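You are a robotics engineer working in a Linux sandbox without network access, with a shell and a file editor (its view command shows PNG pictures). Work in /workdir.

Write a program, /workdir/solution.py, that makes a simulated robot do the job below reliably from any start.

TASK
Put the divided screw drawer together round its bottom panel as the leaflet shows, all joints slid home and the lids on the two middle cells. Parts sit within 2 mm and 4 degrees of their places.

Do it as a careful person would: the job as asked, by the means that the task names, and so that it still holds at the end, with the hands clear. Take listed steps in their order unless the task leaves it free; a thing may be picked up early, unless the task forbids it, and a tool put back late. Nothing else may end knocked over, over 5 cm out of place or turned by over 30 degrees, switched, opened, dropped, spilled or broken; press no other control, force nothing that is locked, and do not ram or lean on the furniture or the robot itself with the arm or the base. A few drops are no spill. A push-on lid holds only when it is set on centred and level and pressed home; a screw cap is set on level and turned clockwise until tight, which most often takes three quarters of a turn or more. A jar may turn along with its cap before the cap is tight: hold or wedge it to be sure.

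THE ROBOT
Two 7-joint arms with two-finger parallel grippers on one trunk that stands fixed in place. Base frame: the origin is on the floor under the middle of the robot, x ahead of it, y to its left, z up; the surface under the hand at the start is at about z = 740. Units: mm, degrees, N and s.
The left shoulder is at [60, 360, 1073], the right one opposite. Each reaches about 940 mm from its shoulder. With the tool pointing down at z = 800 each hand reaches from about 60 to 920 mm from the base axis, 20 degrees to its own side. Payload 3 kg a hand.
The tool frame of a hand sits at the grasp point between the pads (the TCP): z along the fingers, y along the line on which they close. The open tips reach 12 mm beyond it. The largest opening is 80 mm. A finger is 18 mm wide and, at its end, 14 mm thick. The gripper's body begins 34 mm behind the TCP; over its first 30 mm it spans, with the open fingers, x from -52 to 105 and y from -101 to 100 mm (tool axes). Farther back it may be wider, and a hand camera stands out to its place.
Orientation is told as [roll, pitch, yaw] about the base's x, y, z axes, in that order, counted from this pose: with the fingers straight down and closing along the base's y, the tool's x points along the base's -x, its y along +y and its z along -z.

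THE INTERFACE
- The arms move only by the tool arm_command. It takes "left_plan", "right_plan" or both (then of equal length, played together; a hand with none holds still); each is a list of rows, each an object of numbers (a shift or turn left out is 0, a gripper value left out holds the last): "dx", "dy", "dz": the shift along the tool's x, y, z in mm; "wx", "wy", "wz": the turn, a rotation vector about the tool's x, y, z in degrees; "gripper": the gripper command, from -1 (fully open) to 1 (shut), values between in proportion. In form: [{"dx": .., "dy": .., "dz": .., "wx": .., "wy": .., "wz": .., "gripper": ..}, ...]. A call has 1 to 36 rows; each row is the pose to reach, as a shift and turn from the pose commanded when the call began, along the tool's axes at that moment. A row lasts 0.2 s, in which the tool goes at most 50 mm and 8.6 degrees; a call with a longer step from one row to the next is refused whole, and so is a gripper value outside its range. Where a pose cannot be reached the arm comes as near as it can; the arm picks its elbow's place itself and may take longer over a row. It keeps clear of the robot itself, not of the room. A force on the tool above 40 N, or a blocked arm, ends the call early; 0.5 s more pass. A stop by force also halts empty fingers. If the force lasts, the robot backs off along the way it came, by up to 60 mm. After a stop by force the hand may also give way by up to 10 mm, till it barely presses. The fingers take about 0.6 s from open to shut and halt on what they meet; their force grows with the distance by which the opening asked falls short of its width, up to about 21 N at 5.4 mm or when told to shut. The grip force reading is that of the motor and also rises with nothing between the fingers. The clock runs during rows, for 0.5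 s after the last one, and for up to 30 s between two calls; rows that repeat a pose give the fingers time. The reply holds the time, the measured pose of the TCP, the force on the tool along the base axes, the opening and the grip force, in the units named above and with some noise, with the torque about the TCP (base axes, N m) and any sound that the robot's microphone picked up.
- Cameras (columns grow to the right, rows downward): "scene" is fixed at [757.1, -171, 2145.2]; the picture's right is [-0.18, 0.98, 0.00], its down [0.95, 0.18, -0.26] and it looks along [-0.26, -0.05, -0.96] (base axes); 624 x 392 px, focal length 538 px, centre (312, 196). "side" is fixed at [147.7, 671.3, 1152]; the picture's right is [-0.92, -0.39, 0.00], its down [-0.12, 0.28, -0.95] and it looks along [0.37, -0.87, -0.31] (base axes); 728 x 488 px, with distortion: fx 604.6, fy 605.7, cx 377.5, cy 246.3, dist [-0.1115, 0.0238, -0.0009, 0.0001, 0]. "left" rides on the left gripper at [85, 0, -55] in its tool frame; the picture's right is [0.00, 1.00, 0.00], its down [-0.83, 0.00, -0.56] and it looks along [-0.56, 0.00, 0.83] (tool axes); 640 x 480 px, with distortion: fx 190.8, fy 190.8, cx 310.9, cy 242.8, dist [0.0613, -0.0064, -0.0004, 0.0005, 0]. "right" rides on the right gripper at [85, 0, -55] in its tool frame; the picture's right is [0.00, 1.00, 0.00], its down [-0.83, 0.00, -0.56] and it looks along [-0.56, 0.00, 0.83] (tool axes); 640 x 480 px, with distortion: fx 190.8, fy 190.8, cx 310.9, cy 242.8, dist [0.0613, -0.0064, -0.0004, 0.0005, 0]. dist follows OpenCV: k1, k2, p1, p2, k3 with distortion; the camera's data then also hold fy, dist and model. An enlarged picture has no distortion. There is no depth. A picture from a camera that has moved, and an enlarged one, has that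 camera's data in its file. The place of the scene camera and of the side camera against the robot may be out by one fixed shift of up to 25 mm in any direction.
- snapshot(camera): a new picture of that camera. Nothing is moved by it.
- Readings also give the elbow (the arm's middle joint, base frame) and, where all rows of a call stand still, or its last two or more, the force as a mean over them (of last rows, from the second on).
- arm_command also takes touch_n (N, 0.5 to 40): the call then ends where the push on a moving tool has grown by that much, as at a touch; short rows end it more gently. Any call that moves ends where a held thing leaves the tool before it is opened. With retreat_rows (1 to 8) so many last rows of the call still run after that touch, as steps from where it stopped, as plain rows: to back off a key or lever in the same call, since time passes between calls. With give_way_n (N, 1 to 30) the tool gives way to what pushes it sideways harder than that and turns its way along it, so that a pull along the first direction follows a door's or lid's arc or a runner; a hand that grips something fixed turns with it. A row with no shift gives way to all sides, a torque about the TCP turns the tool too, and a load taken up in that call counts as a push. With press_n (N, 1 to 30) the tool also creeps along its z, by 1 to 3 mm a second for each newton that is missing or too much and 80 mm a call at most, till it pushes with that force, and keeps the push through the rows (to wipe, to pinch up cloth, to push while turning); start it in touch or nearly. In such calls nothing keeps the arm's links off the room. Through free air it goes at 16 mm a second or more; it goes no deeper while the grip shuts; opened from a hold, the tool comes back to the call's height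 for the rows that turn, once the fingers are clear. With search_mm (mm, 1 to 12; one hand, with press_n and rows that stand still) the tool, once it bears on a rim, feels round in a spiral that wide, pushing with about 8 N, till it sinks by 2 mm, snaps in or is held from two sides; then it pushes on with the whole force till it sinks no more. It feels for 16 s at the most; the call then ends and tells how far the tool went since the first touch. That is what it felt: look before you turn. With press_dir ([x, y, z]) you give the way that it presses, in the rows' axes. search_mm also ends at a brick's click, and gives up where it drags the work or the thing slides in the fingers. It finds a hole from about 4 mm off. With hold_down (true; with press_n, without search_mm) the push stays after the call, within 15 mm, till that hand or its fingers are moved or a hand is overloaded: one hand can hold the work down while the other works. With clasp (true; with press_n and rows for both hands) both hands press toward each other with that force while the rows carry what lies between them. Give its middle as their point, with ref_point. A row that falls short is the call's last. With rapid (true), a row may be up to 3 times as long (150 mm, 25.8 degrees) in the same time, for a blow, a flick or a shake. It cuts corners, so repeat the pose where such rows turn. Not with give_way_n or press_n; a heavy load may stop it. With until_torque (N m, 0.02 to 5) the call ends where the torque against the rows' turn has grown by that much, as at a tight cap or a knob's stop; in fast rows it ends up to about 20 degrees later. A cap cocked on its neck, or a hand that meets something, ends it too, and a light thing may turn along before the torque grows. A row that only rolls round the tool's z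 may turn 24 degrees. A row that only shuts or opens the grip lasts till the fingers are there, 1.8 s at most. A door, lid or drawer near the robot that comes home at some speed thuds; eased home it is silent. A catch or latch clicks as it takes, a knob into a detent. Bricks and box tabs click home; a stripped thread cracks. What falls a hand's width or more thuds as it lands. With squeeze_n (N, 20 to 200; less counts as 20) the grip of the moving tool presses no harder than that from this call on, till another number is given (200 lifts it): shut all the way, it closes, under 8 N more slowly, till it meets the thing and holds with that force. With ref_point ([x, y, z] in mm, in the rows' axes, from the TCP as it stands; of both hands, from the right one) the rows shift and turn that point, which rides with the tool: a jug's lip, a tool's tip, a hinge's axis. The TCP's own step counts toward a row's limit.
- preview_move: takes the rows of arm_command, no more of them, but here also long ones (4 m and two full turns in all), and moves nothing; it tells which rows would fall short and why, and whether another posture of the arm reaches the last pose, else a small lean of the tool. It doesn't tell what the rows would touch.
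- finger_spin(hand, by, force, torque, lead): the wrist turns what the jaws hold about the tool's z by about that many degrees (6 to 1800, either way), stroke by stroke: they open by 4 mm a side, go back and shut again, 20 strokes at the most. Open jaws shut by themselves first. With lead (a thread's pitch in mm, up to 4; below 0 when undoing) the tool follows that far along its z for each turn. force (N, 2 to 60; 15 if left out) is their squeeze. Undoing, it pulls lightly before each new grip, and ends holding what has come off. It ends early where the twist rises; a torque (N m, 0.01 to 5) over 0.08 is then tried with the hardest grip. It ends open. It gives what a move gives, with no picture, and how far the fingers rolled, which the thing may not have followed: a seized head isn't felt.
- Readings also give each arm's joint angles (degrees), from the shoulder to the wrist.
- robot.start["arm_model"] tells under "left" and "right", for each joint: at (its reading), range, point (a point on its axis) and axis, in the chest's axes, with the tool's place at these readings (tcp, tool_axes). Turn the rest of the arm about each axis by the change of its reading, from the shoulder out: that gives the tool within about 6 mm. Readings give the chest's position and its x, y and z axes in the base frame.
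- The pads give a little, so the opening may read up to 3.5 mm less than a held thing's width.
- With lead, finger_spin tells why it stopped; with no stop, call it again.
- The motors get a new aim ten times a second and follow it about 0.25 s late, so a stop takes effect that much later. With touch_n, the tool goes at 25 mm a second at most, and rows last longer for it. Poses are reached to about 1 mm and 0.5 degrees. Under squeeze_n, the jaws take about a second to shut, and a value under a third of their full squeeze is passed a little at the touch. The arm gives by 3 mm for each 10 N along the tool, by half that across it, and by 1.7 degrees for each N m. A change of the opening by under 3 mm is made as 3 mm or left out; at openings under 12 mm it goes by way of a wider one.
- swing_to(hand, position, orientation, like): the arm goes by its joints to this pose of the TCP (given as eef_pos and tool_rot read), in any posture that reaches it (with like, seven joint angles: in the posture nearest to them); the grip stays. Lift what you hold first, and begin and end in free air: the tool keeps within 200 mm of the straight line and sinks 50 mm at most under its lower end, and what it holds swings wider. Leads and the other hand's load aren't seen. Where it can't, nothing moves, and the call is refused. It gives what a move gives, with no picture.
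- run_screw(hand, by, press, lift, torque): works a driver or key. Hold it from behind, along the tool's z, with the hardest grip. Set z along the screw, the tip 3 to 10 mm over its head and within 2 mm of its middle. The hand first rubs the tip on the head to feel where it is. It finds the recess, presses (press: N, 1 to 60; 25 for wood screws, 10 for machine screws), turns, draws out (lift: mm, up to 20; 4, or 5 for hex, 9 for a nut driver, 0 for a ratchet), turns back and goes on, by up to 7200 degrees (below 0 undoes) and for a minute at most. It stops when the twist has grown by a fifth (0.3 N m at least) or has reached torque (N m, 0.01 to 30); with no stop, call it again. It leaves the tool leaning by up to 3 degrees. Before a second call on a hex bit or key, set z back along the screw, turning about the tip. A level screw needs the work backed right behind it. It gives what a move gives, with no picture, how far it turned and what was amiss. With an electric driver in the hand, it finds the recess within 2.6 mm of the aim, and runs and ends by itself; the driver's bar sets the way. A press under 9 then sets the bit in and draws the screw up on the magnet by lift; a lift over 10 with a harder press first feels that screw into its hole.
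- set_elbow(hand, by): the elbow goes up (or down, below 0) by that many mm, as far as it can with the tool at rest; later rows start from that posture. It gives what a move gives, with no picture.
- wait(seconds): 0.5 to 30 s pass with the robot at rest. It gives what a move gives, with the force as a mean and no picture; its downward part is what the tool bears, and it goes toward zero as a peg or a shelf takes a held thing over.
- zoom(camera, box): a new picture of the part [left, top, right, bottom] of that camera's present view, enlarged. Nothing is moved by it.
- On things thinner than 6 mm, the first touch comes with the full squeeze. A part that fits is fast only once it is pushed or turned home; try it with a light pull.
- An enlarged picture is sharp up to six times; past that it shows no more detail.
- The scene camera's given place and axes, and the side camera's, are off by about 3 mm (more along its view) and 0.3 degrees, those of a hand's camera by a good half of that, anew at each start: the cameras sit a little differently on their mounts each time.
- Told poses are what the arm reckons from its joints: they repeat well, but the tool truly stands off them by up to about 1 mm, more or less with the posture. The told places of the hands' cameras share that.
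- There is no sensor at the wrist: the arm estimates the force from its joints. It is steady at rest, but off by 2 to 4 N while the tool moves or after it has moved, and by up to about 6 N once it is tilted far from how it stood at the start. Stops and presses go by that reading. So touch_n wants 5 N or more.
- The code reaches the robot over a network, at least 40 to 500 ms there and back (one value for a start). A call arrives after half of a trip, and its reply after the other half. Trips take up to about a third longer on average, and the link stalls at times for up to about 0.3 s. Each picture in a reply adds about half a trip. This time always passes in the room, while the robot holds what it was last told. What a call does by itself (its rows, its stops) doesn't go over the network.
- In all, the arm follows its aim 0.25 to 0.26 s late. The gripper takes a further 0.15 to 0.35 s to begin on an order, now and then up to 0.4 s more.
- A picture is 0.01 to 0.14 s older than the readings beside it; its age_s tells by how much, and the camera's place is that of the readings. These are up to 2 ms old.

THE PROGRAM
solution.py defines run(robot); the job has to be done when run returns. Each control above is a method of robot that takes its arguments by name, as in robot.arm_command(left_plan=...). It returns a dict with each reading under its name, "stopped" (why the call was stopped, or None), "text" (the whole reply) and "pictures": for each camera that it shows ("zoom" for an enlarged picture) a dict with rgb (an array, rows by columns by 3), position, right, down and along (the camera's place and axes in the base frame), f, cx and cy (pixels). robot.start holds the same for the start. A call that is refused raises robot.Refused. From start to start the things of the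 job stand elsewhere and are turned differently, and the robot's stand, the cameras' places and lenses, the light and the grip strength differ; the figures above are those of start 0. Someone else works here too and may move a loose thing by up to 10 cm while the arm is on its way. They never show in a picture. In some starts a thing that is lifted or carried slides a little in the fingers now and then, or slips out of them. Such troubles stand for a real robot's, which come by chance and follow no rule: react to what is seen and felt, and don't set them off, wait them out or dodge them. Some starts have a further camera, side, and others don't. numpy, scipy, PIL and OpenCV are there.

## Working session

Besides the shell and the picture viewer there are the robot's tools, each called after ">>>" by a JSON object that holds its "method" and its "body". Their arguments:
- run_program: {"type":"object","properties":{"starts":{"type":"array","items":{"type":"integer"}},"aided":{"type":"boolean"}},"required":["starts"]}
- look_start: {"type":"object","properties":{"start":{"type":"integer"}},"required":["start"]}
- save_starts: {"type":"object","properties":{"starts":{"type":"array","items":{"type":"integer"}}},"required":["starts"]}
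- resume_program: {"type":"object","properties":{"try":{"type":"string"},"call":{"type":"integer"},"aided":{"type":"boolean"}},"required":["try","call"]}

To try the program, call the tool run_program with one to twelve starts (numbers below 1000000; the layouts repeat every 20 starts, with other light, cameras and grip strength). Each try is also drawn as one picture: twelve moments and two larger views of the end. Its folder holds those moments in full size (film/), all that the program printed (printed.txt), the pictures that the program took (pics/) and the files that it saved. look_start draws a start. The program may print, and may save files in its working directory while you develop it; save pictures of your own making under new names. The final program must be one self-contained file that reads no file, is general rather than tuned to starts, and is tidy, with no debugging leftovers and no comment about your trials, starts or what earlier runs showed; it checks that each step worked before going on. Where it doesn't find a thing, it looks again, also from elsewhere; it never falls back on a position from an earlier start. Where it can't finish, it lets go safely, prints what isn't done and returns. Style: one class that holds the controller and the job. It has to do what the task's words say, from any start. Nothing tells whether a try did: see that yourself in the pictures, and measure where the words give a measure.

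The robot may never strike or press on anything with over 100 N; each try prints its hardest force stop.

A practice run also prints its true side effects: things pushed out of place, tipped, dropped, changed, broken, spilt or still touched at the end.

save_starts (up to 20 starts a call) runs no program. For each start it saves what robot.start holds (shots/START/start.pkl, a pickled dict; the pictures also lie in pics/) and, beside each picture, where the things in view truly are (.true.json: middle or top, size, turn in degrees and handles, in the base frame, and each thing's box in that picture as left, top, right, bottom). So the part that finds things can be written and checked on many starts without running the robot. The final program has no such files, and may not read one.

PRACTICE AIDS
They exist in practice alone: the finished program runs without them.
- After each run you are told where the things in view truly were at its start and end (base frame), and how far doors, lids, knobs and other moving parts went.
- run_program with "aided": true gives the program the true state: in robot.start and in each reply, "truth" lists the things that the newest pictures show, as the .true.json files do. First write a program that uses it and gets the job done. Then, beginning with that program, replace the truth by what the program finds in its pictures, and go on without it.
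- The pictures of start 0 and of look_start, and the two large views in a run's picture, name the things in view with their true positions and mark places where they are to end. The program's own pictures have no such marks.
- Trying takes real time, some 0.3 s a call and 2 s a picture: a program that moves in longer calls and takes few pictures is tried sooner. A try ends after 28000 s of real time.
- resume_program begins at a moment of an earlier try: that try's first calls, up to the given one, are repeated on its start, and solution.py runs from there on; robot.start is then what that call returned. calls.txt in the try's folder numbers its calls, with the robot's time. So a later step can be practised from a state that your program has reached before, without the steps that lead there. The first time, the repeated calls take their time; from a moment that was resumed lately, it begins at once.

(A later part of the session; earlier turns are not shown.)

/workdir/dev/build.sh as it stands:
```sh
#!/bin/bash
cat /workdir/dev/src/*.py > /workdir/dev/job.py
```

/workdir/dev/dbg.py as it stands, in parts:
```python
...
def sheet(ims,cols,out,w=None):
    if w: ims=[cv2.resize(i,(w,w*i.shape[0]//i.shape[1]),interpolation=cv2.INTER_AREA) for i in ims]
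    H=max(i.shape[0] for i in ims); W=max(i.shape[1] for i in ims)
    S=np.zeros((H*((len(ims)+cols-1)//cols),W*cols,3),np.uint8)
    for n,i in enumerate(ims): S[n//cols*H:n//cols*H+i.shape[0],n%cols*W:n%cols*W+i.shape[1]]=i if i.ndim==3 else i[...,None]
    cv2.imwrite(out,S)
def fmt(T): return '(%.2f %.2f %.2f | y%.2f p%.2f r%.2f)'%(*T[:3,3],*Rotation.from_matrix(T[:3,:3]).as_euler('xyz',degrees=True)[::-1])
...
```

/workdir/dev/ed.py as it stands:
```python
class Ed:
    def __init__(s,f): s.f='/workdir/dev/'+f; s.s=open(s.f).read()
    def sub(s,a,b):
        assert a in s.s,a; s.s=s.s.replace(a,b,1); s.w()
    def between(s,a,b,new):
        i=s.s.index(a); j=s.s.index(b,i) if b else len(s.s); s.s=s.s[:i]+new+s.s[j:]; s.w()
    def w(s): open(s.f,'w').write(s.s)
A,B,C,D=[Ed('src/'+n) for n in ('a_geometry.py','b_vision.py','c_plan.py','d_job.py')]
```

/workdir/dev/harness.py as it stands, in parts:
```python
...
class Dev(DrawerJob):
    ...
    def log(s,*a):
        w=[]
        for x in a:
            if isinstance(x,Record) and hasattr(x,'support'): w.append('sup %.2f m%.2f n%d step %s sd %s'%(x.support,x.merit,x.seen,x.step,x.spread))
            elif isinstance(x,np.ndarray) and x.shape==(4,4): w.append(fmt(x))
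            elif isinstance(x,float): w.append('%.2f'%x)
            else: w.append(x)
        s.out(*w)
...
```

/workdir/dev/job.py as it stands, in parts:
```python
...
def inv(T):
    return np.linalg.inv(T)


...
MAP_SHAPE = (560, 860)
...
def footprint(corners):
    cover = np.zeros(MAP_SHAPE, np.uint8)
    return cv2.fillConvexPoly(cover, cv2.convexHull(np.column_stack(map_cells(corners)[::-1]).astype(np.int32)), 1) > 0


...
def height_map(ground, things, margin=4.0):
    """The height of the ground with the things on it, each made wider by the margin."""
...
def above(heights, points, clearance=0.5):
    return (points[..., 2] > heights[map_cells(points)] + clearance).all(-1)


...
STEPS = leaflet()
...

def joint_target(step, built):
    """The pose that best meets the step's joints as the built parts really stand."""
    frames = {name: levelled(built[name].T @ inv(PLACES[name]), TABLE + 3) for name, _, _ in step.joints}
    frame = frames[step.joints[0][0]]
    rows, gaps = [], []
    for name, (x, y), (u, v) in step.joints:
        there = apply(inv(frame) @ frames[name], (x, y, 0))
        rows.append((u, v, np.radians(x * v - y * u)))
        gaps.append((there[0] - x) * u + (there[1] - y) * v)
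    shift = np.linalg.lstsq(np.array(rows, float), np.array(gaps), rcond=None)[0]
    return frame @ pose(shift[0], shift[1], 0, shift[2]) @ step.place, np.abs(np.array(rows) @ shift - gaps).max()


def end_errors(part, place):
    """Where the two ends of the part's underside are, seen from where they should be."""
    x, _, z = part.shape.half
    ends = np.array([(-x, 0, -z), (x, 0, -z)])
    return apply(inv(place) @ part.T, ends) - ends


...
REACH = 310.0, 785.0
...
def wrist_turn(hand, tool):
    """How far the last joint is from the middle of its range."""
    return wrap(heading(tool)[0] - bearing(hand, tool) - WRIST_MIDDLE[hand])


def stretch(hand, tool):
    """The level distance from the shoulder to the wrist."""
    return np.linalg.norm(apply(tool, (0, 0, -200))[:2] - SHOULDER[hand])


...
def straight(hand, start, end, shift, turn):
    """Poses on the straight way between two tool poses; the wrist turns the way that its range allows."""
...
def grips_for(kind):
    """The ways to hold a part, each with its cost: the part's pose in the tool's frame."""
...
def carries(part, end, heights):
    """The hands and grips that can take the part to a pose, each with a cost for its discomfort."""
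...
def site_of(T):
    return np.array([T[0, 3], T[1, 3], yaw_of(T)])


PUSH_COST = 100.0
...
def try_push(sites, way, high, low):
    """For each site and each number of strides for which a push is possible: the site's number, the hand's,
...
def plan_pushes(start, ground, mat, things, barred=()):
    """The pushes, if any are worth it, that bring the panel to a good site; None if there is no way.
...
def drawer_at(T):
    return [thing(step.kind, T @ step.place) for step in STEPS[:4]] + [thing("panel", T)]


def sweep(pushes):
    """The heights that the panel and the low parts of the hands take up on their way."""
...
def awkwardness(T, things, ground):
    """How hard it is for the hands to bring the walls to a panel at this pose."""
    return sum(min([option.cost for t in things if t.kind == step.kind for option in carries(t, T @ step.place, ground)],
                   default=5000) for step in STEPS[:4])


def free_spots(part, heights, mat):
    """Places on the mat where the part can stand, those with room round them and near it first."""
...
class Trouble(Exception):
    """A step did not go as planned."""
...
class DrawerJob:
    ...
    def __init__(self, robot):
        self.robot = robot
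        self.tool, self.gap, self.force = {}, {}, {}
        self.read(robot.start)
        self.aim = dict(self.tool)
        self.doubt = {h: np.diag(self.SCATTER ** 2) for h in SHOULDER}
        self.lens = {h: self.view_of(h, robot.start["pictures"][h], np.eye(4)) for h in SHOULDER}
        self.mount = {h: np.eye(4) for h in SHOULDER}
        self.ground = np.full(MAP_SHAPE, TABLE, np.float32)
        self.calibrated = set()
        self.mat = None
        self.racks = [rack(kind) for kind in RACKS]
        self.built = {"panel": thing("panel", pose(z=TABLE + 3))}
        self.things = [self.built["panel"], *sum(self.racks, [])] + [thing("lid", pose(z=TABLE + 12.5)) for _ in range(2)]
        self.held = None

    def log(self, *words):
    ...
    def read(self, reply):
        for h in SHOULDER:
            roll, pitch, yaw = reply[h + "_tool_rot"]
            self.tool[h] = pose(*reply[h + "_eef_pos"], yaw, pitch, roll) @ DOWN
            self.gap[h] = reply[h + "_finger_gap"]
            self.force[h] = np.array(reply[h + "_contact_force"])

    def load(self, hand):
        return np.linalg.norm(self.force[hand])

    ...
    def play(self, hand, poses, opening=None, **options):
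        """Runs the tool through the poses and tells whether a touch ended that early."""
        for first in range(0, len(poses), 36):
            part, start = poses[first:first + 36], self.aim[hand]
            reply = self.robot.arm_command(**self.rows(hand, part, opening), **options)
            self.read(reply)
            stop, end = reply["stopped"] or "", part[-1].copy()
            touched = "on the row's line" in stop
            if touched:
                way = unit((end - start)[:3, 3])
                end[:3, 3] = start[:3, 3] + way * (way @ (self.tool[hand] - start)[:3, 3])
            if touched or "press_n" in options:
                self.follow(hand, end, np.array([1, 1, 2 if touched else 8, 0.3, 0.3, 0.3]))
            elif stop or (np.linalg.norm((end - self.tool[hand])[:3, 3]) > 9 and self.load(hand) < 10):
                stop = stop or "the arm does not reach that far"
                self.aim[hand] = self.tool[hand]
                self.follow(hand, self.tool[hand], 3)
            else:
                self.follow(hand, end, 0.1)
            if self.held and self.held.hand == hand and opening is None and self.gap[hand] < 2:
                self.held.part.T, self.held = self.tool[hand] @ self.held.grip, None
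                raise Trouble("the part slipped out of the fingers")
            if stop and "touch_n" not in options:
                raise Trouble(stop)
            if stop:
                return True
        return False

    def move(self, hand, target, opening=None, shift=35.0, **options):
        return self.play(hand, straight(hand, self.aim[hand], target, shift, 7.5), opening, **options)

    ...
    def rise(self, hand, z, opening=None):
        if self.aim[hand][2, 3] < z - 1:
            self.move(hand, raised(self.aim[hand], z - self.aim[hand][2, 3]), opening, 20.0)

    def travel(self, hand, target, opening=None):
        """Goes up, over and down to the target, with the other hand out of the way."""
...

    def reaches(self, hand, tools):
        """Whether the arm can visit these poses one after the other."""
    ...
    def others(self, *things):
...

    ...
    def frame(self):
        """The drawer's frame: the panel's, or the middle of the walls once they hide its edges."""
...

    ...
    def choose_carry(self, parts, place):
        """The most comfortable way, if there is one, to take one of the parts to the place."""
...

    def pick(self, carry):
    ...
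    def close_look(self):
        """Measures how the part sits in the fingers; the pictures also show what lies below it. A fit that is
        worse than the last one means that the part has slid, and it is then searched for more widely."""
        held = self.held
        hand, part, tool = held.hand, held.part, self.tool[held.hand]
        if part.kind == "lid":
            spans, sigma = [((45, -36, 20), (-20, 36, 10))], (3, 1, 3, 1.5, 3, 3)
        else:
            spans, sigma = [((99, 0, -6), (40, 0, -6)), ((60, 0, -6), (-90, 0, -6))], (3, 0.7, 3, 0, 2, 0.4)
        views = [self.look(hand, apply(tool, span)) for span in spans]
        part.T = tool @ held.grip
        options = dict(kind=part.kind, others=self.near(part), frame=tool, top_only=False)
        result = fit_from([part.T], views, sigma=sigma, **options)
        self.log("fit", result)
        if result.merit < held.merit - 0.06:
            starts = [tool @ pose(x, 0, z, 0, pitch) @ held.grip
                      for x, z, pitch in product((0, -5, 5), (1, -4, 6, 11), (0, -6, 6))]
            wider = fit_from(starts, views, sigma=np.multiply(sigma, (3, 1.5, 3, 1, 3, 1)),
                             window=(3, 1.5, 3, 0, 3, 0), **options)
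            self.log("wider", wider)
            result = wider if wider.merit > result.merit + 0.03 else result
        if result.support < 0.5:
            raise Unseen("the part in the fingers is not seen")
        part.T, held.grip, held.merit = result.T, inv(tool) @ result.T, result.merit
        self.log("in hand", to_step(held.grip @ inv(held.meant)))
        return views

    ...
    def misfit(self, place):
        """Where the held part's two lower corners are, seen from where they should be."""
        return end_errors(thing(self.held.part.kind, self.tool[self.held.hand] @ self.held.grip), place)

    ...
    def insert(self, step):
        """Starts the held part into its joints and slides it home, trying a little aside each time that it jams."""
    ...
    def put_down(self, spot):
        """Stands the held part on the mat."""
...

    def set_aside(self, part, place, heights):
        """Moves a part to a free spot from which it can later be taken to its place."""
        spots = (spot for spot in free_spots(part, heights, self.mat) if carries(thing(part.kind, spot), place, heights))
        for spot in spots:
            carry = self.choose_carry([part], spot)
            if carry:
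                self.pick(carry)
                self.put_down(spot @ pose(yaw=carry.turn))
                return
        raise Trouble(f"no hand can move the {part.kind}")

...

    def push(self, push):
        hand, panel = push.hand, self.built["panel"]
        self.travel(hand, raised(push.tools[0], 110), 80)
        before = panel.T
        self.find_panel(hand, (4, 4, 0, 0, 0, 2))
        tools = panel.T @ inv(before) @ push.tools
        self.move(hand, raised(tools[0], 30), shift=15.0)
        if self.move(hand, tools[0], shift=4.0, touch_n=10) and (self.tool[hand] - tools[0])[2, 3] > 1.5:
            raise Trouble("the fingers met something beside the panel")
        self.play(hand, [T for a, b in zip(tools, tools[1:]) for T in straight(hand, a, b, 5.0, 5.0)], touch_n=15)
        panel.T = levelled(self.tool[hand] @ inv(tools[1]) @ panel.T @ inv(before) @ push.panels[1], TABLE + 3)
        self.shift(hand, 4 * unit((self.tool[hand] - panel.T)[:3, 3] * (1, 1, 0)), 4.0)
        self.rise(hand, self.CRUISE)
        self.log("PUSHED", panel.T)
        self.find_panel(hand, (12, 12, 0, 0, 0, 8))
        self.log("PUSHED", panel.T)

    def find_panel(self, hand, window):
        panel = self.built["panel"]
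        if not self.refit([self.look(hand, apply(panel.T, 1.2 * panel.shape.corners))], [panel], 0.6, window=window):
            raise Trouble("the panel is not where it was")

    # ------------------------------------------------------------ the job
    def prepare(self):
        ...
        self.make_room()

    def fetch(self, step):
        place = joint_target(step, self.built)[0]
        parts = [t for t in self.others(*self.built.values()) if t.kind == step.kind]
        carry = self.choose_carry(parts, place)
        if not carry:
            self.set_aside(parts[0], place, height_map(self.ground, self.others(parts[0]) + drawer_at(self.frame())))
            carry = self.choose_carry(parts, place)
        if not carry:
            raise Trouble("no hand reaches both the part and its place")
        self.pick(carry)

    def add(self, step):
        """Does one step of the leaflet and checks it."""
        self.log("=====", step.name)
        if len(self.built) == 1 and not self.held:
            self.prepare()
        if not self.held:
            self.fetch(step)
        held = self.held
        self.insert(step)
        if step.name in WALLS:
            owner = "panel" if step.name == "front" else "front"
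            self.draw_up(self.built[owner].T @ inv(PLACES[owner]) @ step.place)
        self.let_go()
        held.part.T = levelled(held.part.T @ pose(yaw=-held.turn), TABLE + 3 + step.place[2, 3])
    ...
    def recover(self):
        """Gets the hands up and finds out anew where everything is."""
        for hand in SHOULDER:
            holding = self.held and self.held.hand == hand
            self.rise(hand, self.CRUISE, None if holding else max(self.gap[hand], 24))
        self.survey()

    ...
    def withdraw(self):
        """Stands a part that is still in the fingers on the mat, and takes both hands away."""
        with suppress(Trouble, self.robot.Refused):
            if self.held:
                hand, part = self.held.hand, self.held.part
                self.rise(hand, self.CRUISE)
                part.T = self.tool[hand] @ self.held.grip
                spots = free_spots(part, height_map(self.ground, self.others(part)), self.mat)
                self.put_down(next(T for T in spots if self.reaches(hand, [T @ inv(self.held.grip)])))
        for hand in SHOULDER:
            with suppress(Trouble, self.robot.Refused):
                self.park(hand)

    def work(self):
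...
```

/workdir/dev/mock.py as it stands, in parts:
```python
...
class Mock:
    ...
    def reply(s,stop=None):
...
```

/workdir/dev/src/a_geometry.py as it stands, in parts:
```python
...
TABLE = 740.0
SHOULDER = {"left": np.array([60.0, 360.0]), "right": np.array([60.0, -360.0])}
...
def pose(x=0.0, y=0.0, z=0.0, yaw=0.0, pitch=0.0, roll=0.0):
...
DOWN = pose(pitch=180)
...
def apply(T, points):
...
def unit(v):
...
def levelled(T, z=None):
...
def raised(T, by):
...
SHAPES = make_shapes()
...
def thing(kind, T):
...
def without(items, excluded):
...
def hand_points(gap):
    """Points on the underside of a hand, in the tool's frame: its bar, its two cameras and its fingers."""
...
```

View /workdir/pics/a.png

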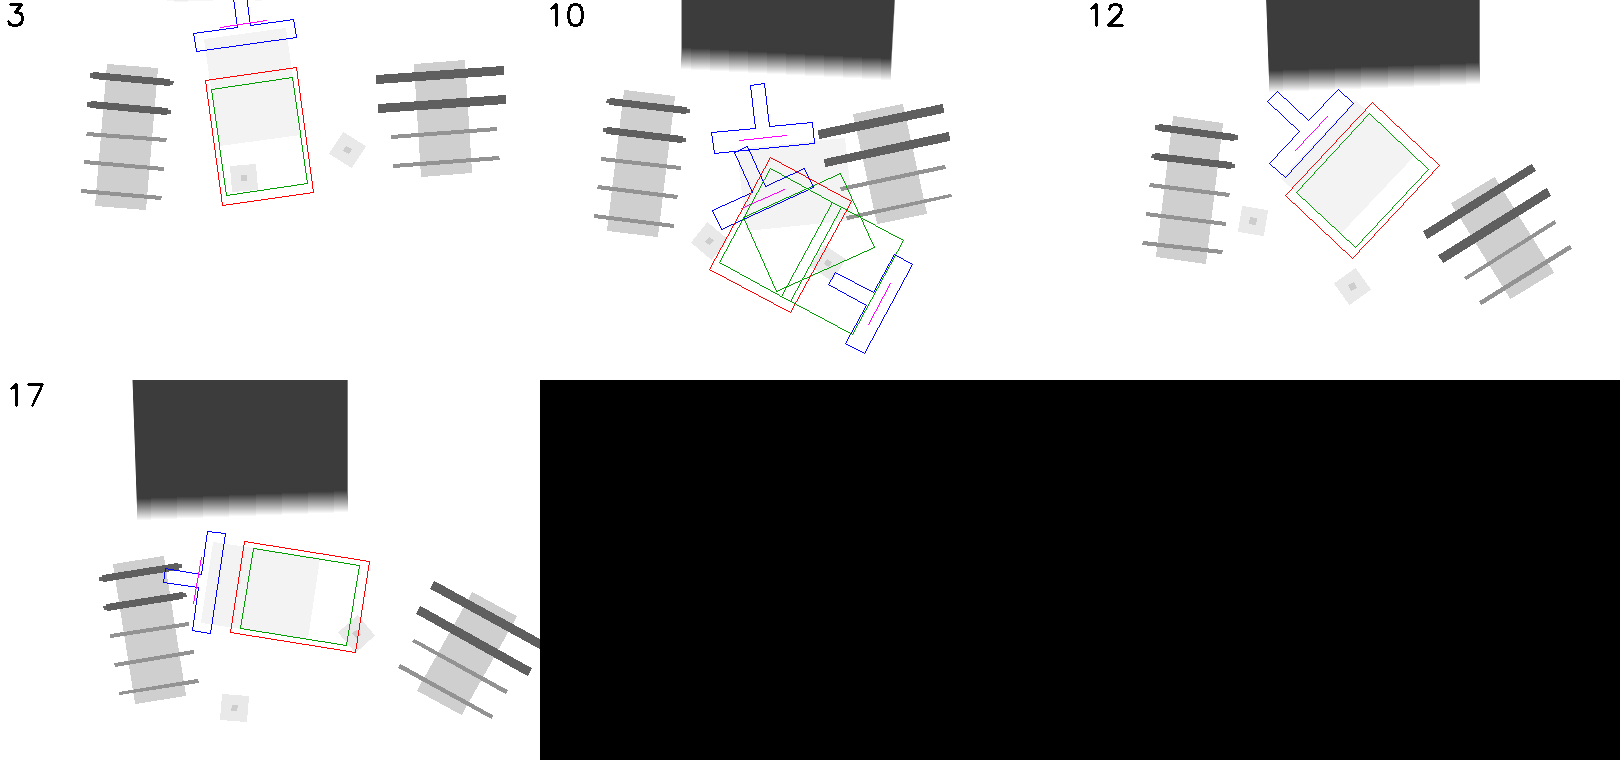

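```bash
cd /workdir/dev; cat > t15.py <<'E'
from dbg import *
from mock import Mock
ims=[]
for s in map(int,sys.argv[1:]):
    m=Mock(s); W=m.W; P=[t for t in W if t.kind=='panel'][0]
    im=np.full((700,800,3),255,'u1')
    def poly(p,c): cv2.polylines(im,[np.c_[400-(p[:,1]-P.T[1,3])*1.2,350-(p[:,0]-P.T[0,3])*1.2].astype('i4')],True,c,1)
    for t in W: poly(apply(t.T,t.shape.corners[[0,2,6,4]]),(0,0,200) if t is P else (0,0,0))
    for E,b in m.extra: poly(apply(E,[(0,-210,0),(0,210,0),(0,210,297),(0,-210,297)]),(200,0,0))
    st=[t for t in W if t.kind=='stand4'][0]; print(s,site_of(inv(P.T)@st.T).round())
    cv2.putText(im,str(s),(5,25),0,1,(0,0,0),2); ims.append(im)
sheet(ims,3,'/workdir/pics/a.png',600)
E
python3 t15.py 2 10 13
```

```text
2 [142. 150.  74.]
10 [-192.  -21. -174.]
13 [187.  61.  27.]
```

View /workdir/pics/a.png

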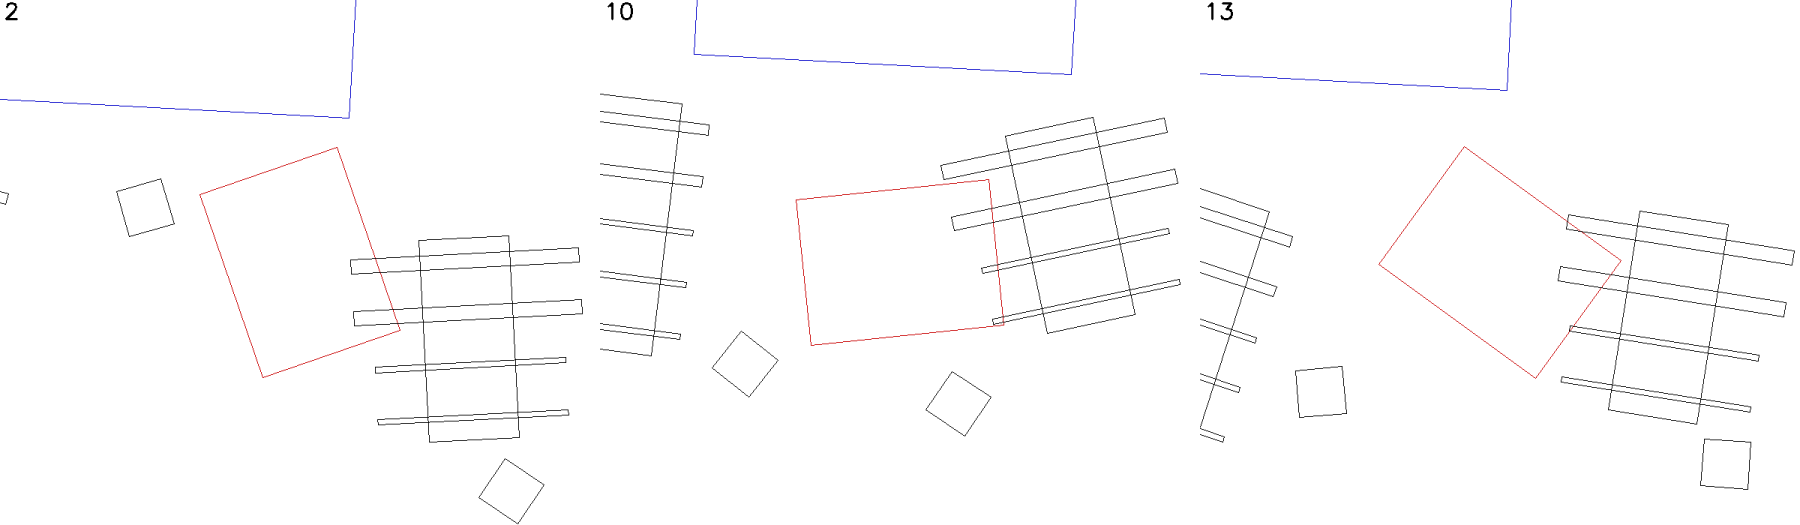

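```bash
cd /workdir/dev; python3 - <<'E'
from ed import *
C.between('@cache\ndef ways_to_push','def try_push(','''def line_of_force(depth, width, bend):
    """How far aside from its middle the panel has to be pushed to turn by `bend` degrees a millimetre."""
    x, y = np.array(list(product((-depth, depth), (-width, width)))).T
    vx, vy = unit(np.c_[1 - np.radians(bend) * y, np.radians(bend) * x]).T
    return (y * vx - x * vy).mean() / vx.mean()


@cache
def ways_to_push():
    """Pushes with the open fingertips on an edge of the panel, in the panel's frame. The panel runs square to
    that edge, on a curve whose line of force passes between the fingers or through one of them."""
    ways = []
    stances = (0, 0), (0, 180), (16, 180), (30, 0)
    for side, (lean, flip), share, finger in product(range(4), stances, (0, -0.55, 0.55, -1, 1), (0, -47, 47)):
        depth, width = SHAPES["panel"].half[[side % 2, 1 - side % 2]]
        bend = share * width / 300
        line = line_of_force(depth, width, bend)
        middle = line + finger if finger else np.clip(line, 53 - width, width - 53)
        edge, half_turn = pose(yaw=90 * side), pose(yaw=10 * bend)
        tool = edge @ pose(-depth - lean / 10, middle, -1.9 - lean / 60, 0, lean) @ pose(-9, 0, 12, flip) @ DOWN
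        ways.append(Record(tool=tool, approach=pose(*(-9 * edge[:3, 0])) @ tool,
                           stride=edge @ half_turn @ pose(20) @ half_turn @ inv(edge),
                           cost=PUSH_COST + 12 * abs(share) + abs(finger) / 2 + lean / 2))
    return ways


''')
E
./build.sh; export OMP_NUM_THREADS=1 MALLOC_MMAP_THRESHOLD_=1000000000 MALLOC_TRIM_THRESHOLD_=1000000000; time python3 t12.py 2 10 13 3 12 17
```

```text
2 15.5s [('r', 16, 2, [506.0, -305.0, -172.0]), ('r', 0, 3, [566.0, -301.0, 179.0]), ('r', 0, 2, [526.0, -297.0, 168.0]), ('r', 0, 6, [407.0, -292.0, -174.0]), ('l', 16, 3, [411.0, -232.0, 165.0])] [ inf 2.78]
10 4.4s [('r', 0, 7, [440.0, -199.0, 124.0]), ('l', 16, 5, [405.0, -106.0, 97.0])] [inf  0.]
13 6.7s [('r', 0, 1, [521.0, -200.0, -122.0]), ('r', 16, 6, [409.0, -159.0, -98.0]), ('l', 16, 3, [418.0, -100.0, -98.0])] [inf  0.]
3 24.5s [('r', 30, 5, [666.0, -160.0, -172.0])] [ inf 250.]
12 2.7s [('l', 0, 2, [578.0, -206.0, -43.0])] [inf  0.]
17 2.1s [('l', 30, 4, [505.0, -241.0, -99.0])] [inf  0.]
real	0m59.160s
user	0m57.382s
sys	0m1.612s
```

View /workdir/pics/a.png

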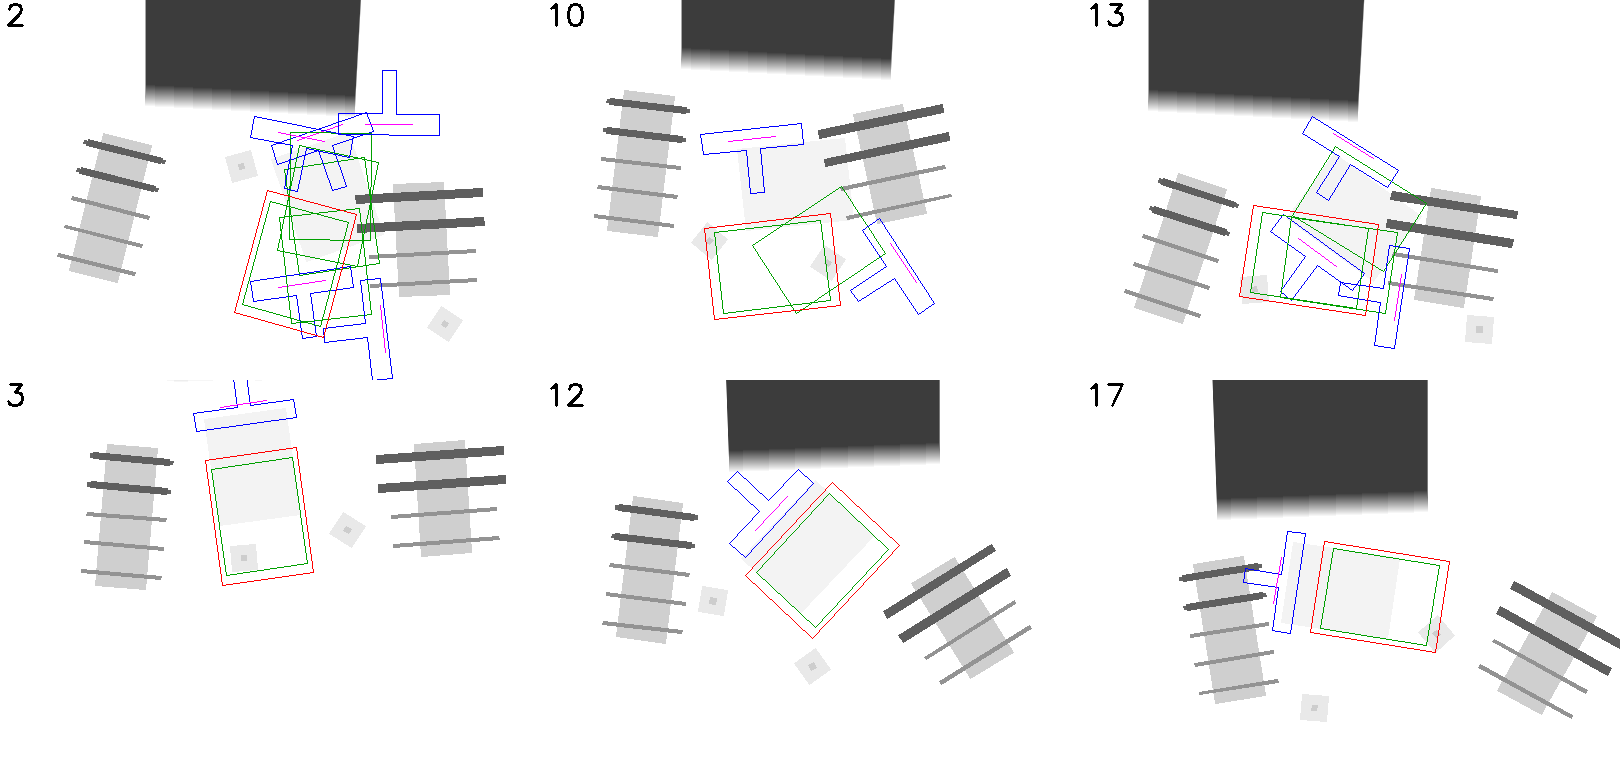

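```bash
cd /workdir/dev; python3 - <<'E'
from ed import *
C.between('@cache\ndef ways_to_push','def try_push(','''@cache
def ways_to_push():
    """Pushes with the open fingertips on an edge of the panel, in the panel's frame. The panel runs square to
    that edge, on a curve whose line of force passes between the fingers or through one of them."""
    ways = []
    for side, share in product(range(4), (0, -0.55, 0.55, -1, 1)):
        depth, width = SHAPES["panel"].half[[side % 2, 1 - side % 2]]
        bend = share * width / 300
        line = line_of_force(depth, width, bend)
        edge, half_turn = pose(yaw=90 * side), pose(yaw=10 * bend)
        stances = [(25, pose(-54, line, 12, flip)) for flip in (-90, 90)]
        for (lean, flip), (cost, middle) in product(((0, 0), (0, 180), (16, 180), (30, 0)), (
                (0, np.clip(line, 53 - width, width - 53)), (25, line - 47), (25, line + 47))):
            stances.append((cost + lean / 2, pose(-lean / 10, middle, -lean / 60, 0, lean) @ pose(-9, 0, 12, flip)))
        for cost, stance in stances:
            tool = edge @ pose(-depth, 0, -1.9) @ stance @ DOWN
            ways.append(Record(tool=tool, approach=pose(*(-9 * edge[:3, 0])) @ tool,
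                               stride=edge @ half_turn @ pose(20) @ half_turn @ inv(edge),
                               cost=PUSH_COST + 12 * abs(share) + cost))
    return ways


''')
E
./build.sh; export OMP_NUM_THREADS=1 MALLOC_MMAP_THRESHOLD_=1000000000 MALLOC_TRIM_THRESHOLD_=1000000000; time python3 t12.py 2 10 13 3 12 17
```

```text
2 13.8s [('r', 16, 2, [506.0, -305.0, -172.0]), ('l', 0, 2, [546.0, -303.0, 177.0]), ('r', 0, 1, [546.0, -283.0, -175.0]), ('r', 16, 2, [506.0, -283.0, 174.0]), ('r', 30, 4, [534.0, -209.0, 145.0])] [inf 30.]
10 5.3s [('r', 0, 7, [440.0, -199.0, 124.0]), ('l', 16, 5, [405.0, -106.0, 97.0])] [inf  0.]
13 8.2s [('l', 0, 1, [521.0, -200.0, -122.0]), ('r', 16, 6, [409.0, -159.0, -98.0]), ('l', 16, 3, [418.0, -100.0, -98.0])] [inf  0.]
3 28.4s [('r', 30, 5, [666.0, -160.0, -172.0])] [ inf 250.]
12 3.3s [('r', 0, 2, [578.0, -206.0, -43.0])] [inf  0.]
17 2.6s [('l', 30, 4, [505.0, -241.0, -99.0])] [inf  0.]
real	1m4.676s
user	1m2.857s
sys	0m1.767s
```

View /workdir/pics/a.png

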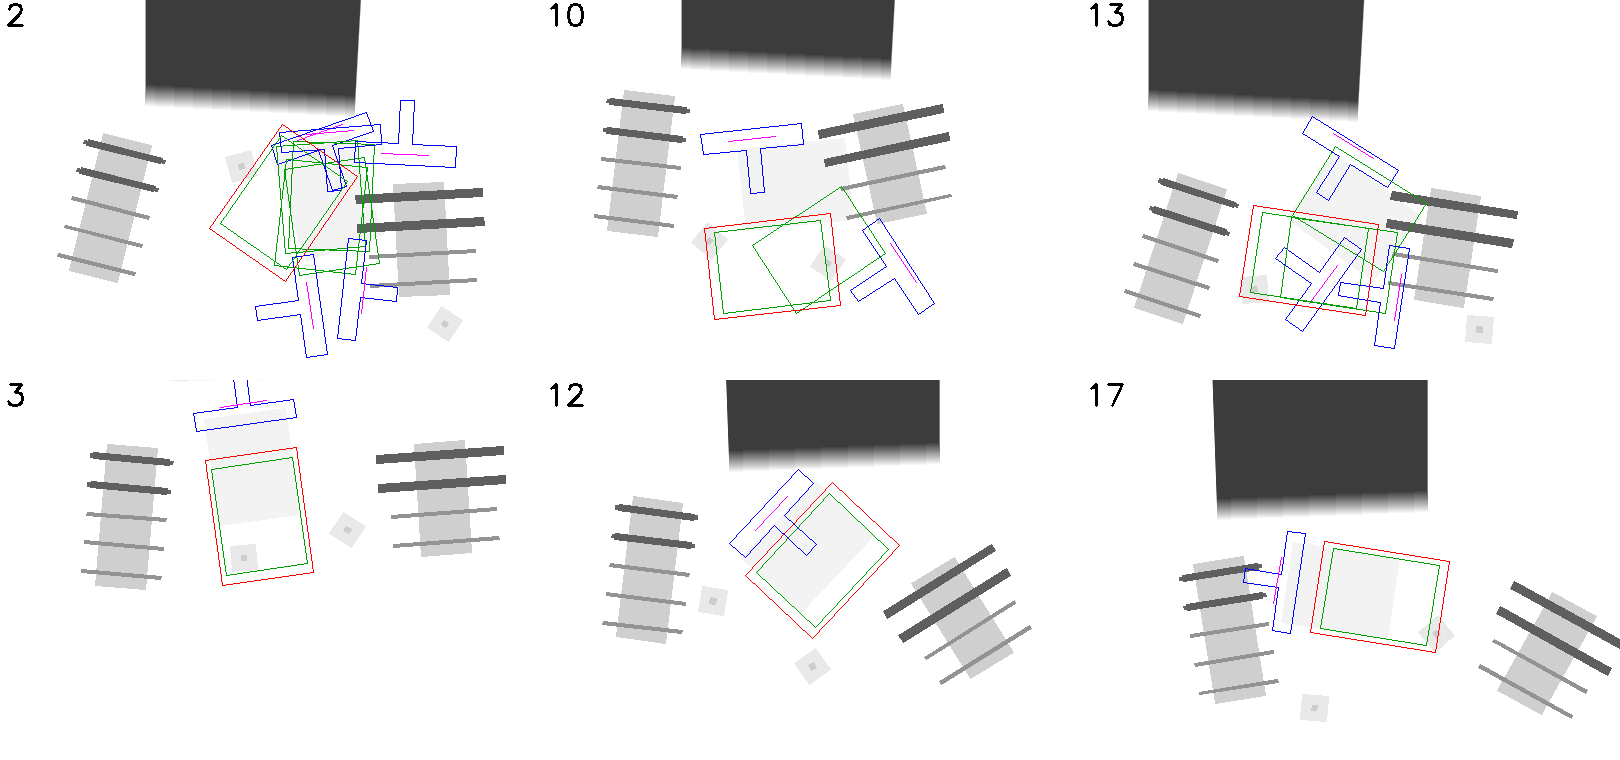

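```bash
cd /workdir/dev; python3 - <<'E'
from ed import *
D.sub('''        self.tool, self.gap, self.force = {}, {}, {}
''','''        self.tool, self.gap, self.force = {}, {}, {}
        self.held = None
''')
D.sub('''for _ in range(2)]
        self.held = None
''','''for _ in range(2)]
''')
D.sub('''            self.force[h] = np.array(reply[h + "_contact_force"])
''','''            self.force[h] = np.array(reply[h + "_contact_force"])
        if self.held:
            self.held.part.T = self.tool[self.held.hand] @ self.held.grip
''')
D.sub('''                self.held.part.T, self.held = self.tool[hand] @ self.held.grip, None
                raise''','''                self.held = None
                raise''')
D.sub('''        part.T = tool @ held.grip
        options = dict''','''        options = dict''')
D.sub('''        return end_errors(thing(self.held.part.kind, self.tool[self.held.hand] @ self.held.grip), place)''','''        return end_errors(self.held.part, place)''')
D.sub('''        part.T, self.held = self.tool[hand] @ self.held.grip, None
        self.grip''','''        self.held = None
        self.grip''')
D.between('    def set_aside(','    def push(','''    def free_spots(self, part, place, taken):
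        """Spots off what is taken, from which the part can later be carried to its place."""
        heights = height_map(taken, self.others(part), 0)
        return (spot for spot in free_spots(part, heights, self.mat) if carries(thing(part.kind, spot), place, heights))

    def set_aside(self, part, place, taken):
        for spot in self.free_spots(part, place, taken):
            carry = self.choose_carry([part], spot)
            if carry:
                self.pick(carry)
                return self.put_down(spot @ pose(yaw=carry.turn))
        raise Trouble(f"no hand can move the {part.kind}")

    def unload(self):
        """Stands what is in the fingers, if anything, on the mat and well away from the drawer."""
        if self.held:
            hand, part, back = self.held.hand, self.held.part, inv(self.held.grip)
            self.rise(hand, self.CRUISE)
            for spot in self.free_spots(part, self.frame() @ place_of(part.kind), self.workplace(70)):
                tool = spot @ back
                if abs(wrist_turn(hand, tool)) < 150 and REACH[0] < stretch(hand, tool) < REACH[1]:
                    return self.put_down(spot)
            raise Trouble(f"there is no room for the {part.kind}")

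    # ------------------------------------------------------------ making room

    def workplace(self, margin):
        """The ground, with the finished drawer and a margin round it."""
        return np.maximum(self.ground, height_map(np.zeros_like(self.ground), drawer_at(self.frame()), margin))

    def make_room(self):
        """Pushes the panel to where there is room for the walls and the hands reach, and clears away what hinders."""
        panel, barred = self.built["panel"], set()
        lids = [t for t in self.things if t.kind == "lid"]
        for attempt in range(20):
            fixed = self.others(panel, *lids)
            pushes = plan_pushes(panel.T, self.ground, self.mat, fixed, barred)
            self.log("PUSHES", None if pushes is None else [(p.hand, p.way, site_of(p.panels[-1]).round()) for p in pushes])
            if pushes is None or (attempt > 10 and len(pushes) > 2):
                self.clear_wall()
                continue
            site = pushes[-1].panels[-1] if pushes else panel.T
            taken = np.maximum(height_map(self.ground, drawer_at(site), 6), sweep(pushes))
            for lid in lids:
                if ((taken[footprint(apply(lid.T, lid.shape.corners))] > TABLE).any()
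                        or not carries(lid, site @ place_of("lid"), height_map(taken, fixed, 0))):
                    self.unload()
                    self.set_aside(lid, site @ place_of("lid"), taken)
            if not pushes:
                panel.T = min((panel.T, panel.T @ pose(yaw=180)), key=lambda T: awkwardness(T, fixed, self.ground))
                return
            if self.held:
                self.unload()
            elif self.push(pushes[0]):
                barred = set()
            else:
                barred.add(pushes[0].way)
        raise Trouble("the panel does not go where there is room")

    def clear_wall(self):
        """Takes the wall that is nearest to the panel out of its stand."""
        walls = [t for group in self.racks for t in group if t.kind in ("front", "back", "side")]
        if not walls:
            raise Trouble("there is no room round the panel")
        wall = min(walls, key=lambda t: np.linalg.norm((t.T - self.frame())[:2, 3]))
        self.unload()
        self.set_aside(wall, self.frame() @ place_of(wall.kind), self.workplace(110))

''')
D.between('    def push(','    def find_panel(','''    def push(self, push):
        """Tells whether the fingers got down beside the panel to push it."""
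        hand, panel = push.hand, self.built["panel"]
        if not self.reaches(hand, push.tools[[0, -1]]):
            return False
        self.travel(hand, raised(push.tools[0], 110), 80)
        self.find_panel(hand, (4, 4, 0, 0, 0, 2))
        tools = panel.T @ inv(push.panels[0]) @ push.tools
        self.move(hand, raised(tools[0], 100), shift=15.0)
        self.move(hand, tools[0], shift=5.0, touch_n=10)
        down = (self.tool[hand] - tools[0])[2, 3] < 2
        if down:
            self.play(hand, [T for a, b in zip(tools, tools[1:]) for T in straight(hand, a, b, 5.0, 5.0)], touch_n=15)
            panel.T = levelled(self.tool[hand] @ inv(push.tools[1]) @ push.panels[1], TABLE + 3)
            self.move(hand, self.aim[hand] @ inv(push.tools[1]) @ push.panels[1] @ inv(push.panels[0]) @ push.tools[0])
        self.rise(hand, self.CRUISE)
        self.log("PUSHED", panel.T)
        self.find_panel(hand, (12, 12, 0, 0, 0, 8))
        self.log("PUSHED", panel.T)
        return down

''')
D.between('    def fetch(','        held = self.held\n        self.insert','''    def fetch(self, step):
        place = joint_target(step, self.built)[0]
        if self.held and not self.reaches(self.held.hand, [place @ pose(yaw=self.held.turn) @ inv(self.held.grip)]):
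            self.unload()
        if self.held:
            return
        parts = [t for t in self.others(*self.built.values()) if t.kind == step.kind]
        carry = self.choose_carry(parts, place)
        if not carry:
            self.set_aside(parts[0], place, self.workplace(15))
            carry = self.choose_carry(parts, place)
        if not carry:
            raise Trouble("no hand reaches both the part and its place")
        self.pick(carry)

    def add(self, step):
        """Does one step of the leaflet and checks it."""
        self.log("=====", step.name)
        if self.held and self.held.part.kind != step.kind:
            self.unload()
        if len(self.built) == 1:
            self.prepare()
        self.fetch(step)
''')
D.between('''            if self.held:
                hand, part = self.held.hand, self.held.part
                self.rise(hand, self.CRUISE)
                part.T''','        for hand in SHOULDER:\n            with','            self.unload()\n')
C.sub('''def joint_target(''','''def place_of(kind):
    return next(step.place for step in STEPS if step.kind == kind)


def joint_target(''')
E
./build.sh; cat > ../solution.py <<'E'
import sys; sys.path.insert(0,'/workdir/dev')
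from harness import *
def run(robot):
    Dev(robot).work()
E
export OMP_NUM_THREADS=1 MALLOC_MMAP_THRESHOLD_=1000000000 MALLOC_TRIM_THRESHOLD_=1000000000
(timeout 560 python3 mock.py 3 > /tmp/m3.txt 2>&1 &) ; timeout 560 python3 mock.py 10 > /tmp/m10.txt 2>&1; sleep 5; cat /tmp/m3.txt /tmp/m10.txt; grep -hE "PUSH|TROUBLE|=====" /tmp/mock3/log.txt /tmp/mock10/log.txt
```

```text
layout 10
front: no hand can move the lid
front: no hand can move the lid
front: no hand can move the lid
front: no hand can move the lid
front: no hand can move the lid
front: no hand can move the lid
Not done: front, left side, right side, back, short divider 1, short divider 2, short divider 3, long divider 1, long divider 2, lid 1, lid 2
MOCK end t=136 [192.5 419.8 223.2 265.5 363.5 311.8 260.7 198.3 196.2 170.4 184.8]
253 s
===== front
PUSHES [('right', np.int64(151), array([ 626., -165.,    8.])), ('right', np.int64(145), array([ 488., -185.,    8.]))]
PUSHED (626.59 -165.45 743.00 | y7.95 p0.00 r0.00)
PUSHED (627.25 -165.27 743.00 | y8.00 p0.00 r0.00)
PUSHES [('right', np.int64(145), array([ 489., -185.,    8.]))]
PUSHED (488.13 -184.71 743.00 | y8.00 p0.00 r0.00)
PUSHED (488.45 -184.79 743.00 | y8.08 p-0.00 r-0.00)
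PUSHES []
===== left side
===== right side
===== back
===== short divider 1
===== short divider 2
===== short divider 3
===== long divider 1
===== long divider 2
===== lid 1
===== lid 2
===== front
PUSHES [('right', np.int64(104), array([ 440., -199.,  124.])), ('left', np.int64(52), array([ 405., -106.,   97.]))]
TROUBLE no hand can move the lid
===== front
PUSHES [('right', np.int64(104), array([ 439., -199.,  124.])), ('left', np.int64(52), array([ 405., -106.,   97.]))]
TROUBLE no hand can move the lid
===== front
PUSHES [('right', np.int64(101), array([ 439., -199.,  124.])), ('left', np.int64(52), array([ 405., -106.,   97.]))]
TROUBLE no hand can move the lid
===== front
PUSHES [('right', np.int64(104), array([ 439., -199.,  124.])), ('left', np.int64(52), array([ 405., -106.,   97.]))]
TROUBLE no hand can move the lid
===== front
PUSHES [('right', np.int64(104), array([ 439., -199.,  124.])), ('left', np.int64(52), array([ 405., -106.,   97.]))]
TROUBLE no hand can move the lid
===== front
PUSHES [('right', np.int64(104), array([ 439., -199.,  124.])), ('left', np.int64(52), array([ 405., -106.,   97.]))]
TROUBLE no hand can move the lid
```

```bash
cd /workdir/dev; cat /tmp/m3.txt; grep -E "search|fit \[" /tmp/mock10/log.txt | head -12 | cut -c1-200; python3 - <<'E'
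from dbg import *
from mock import Mock
m=Mock(10); W=m.W; g=np.full(MAP_SHAPE,TABLE,np.float32)
for l in [t for t in W if t.kind=='lid']:
    h=height_map(g,without(W,[l])); o=carries(l,pose(400,200,752.5),h); print(fmt(l.T),len(o))
    print([(c,above(h,apply(l.T@inv(gr),hand_points(29)))) for c,gr in grips_for('lid')])
E
```

```text
fit ['panel'] sup 0.00 m0.00 n0 step [0. 0. 0. 0. 0. 0.] sd [99. 99. 99. 99. 99. 99.]
fit ['stand4', 'long', 'long', 'front', 'back'] sup 0.00 m0.00 n0 step [0. 0. 0. 0. 0. 0.] sd [99. 99. 99. 99. 99. 99.]
fit ['stand5', 'short', 'short', 'short', 'side', 'side'] sup 0.00 m0.00 n0 step [0. 0. 0. 0. 0. 0.] sd [99. 99. 99. 99. 99. 99.]
fit ['lid'] sup 0.00 m0.00 n0 step [0. 0. 0. 0. 0. 0.] sd [99. 99. 99. 99. 99. 99.]
fit ['lid'] sup 0.00 m0.00 n0 step [0. 0. 0. 0. 0. 0.] sd [99. 99. 99. 99. 99. 99.]
search panel [0.85, 0.49, 0.39, 0.44] (569.75 -151.80 0.00 | y96.00 p0.00 r-0.00)
search stand4 [0.85, 0.66, 0.57, 0.67] (610.99 -341.08 0.00 | y-78.02 p-0.00 r-0.00)
search stand5 [0.91, 0.66, 0.59, 0.59] (611.99 157.16 0.00 | y-96.96 p0.00 r0.00)
search lid [0.81, 0.79, 0.38, 0.9] (733.86 -420.57 0.00 | y12.59 p0.00 r0.00)
search lid [0.81, 0.79, 0.38, 0.33] (412.93 -217.03 0.00 | y56.00 p0.00 r-0.00)
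fit ['panel'] sup 0.93 m0.93 n876 step [ 0.28  0.48 -0.   -0.    0.   -0.04] sd [0.12 0.09 0.   0.   0.   0.07]
fit ['stand4', 'long', 'long', 'front', 'back'] sup 0.86 m0.87 n3602 step [-0.31 -0.19 -0.   -0.   -0.    0.02] sd [0.09 0.04 0.   0.   0.   0.03]
(457.00 20.00 752.50 | y-129.00 p0.00 r0.00) 112
[(0, np.True_), (30, np.True_), (56, np.True_), (45, np.True_), (75, np.True_), (101, np.True_), (0, np.True_), (30, np.False_), (56, np.False_), (45, np.True_), (75, np.True_), (101, np.False_), (0, np.True_), (30, np.True_), (56, np.True_), (45, np.True_), (75, np.True_), (101, np.True_), (0, np.True_), (30, np.False_), (56, np.False_), (45, np.True_), (75, np.True_), (101, np.True_)]
(413.00 -217.00 752.50 | y146.00 p0.00 r0.00) 147
[(0, np.True_), (30, np.True_), (56, np.True_), (45, np.True_), (75, np.True_), (101, np.True_), (0, np.True_), (30, np.True_), (56, np.True_), (45, np.True_), (75, np.True_), (101, np.True_), (0, np.True_), (30, np.True_), (56, np.True_), (45, np.True_), (75, np.True_), (101, np.True_), (0, np.True_), (30, np.True_), (56, np.False_), (45, np.True_), (75, np.True_), (101, np.True_)]
```

```bash
cd /workdir; cat /tmp/m3.txt; ls runs | tr '\n' ' '; grep -lE "left the tool|slipped|leaves|no longer" runs/*/log.txt runs/*/printed.txt 2>/dev/null; for f in $(grep -lE "left the tool|slipped|no longer" runs/*/log.txt); do echo $f; grep -B4 -A1 -E "left the tool|no longer" $f | grep -E "#" | cut -c1-250; done
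```

```text
002_start0 003_start0 004_start0 005_start0 006_start0 007_start0 007_start1 007_start2 008_start0 009_start20 009_start21 009_start22 009_start23 009_start24 009_start25 009_start26 009_start27 009_start28 009_start29 009_start30 009_start31 010_start18 010_start5 010_start7 011_start18 011_start5 011_start7 012_start9 013_start18 013_start5 013_start7 013_start9 014_start5 015_start15 016_start15 017_start18 017_start19 017_start5 017_start7 018_start18 018_start5 019_start5 020_start13 021_start13 021_start3 022_start4 023_start16 runs/016_start15/log.txt
runs/009_start20/printed.txt
runs/009_start23/printed.txt
runs/009_start25/printed.txt
runs/009_start26/printed.txt
runs/016_start15/printed.txt
runs/016_start15/log.txt
   #50 arm_c r t113 [603.6, -226.3, 773.3] [0.2, 0.0, 53.0] F [0.2, -0.2, 0.0] T [0.02, 0.08, 0.0] g 70.3    
   #51 arm_c r t115 [603.1, -226.9, 753.1] [0.2, 0.0, 53.0] F [-0.3, 0.5, -0.2] T [-0.12, -0.03, -0.08] g 70.3    
   #52 arm_c r t119 [603.2, -226.9, 753.5] [0.2, 0.2, 52.8] F [-0.9, -2.6, -0.2] T [-0.1, -0.04, -0.1] g 0.0 {'squeeze_n': 20} stopped in row 1 (right hand): the held thing left the tool; the commanded pose is now the measured   
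```

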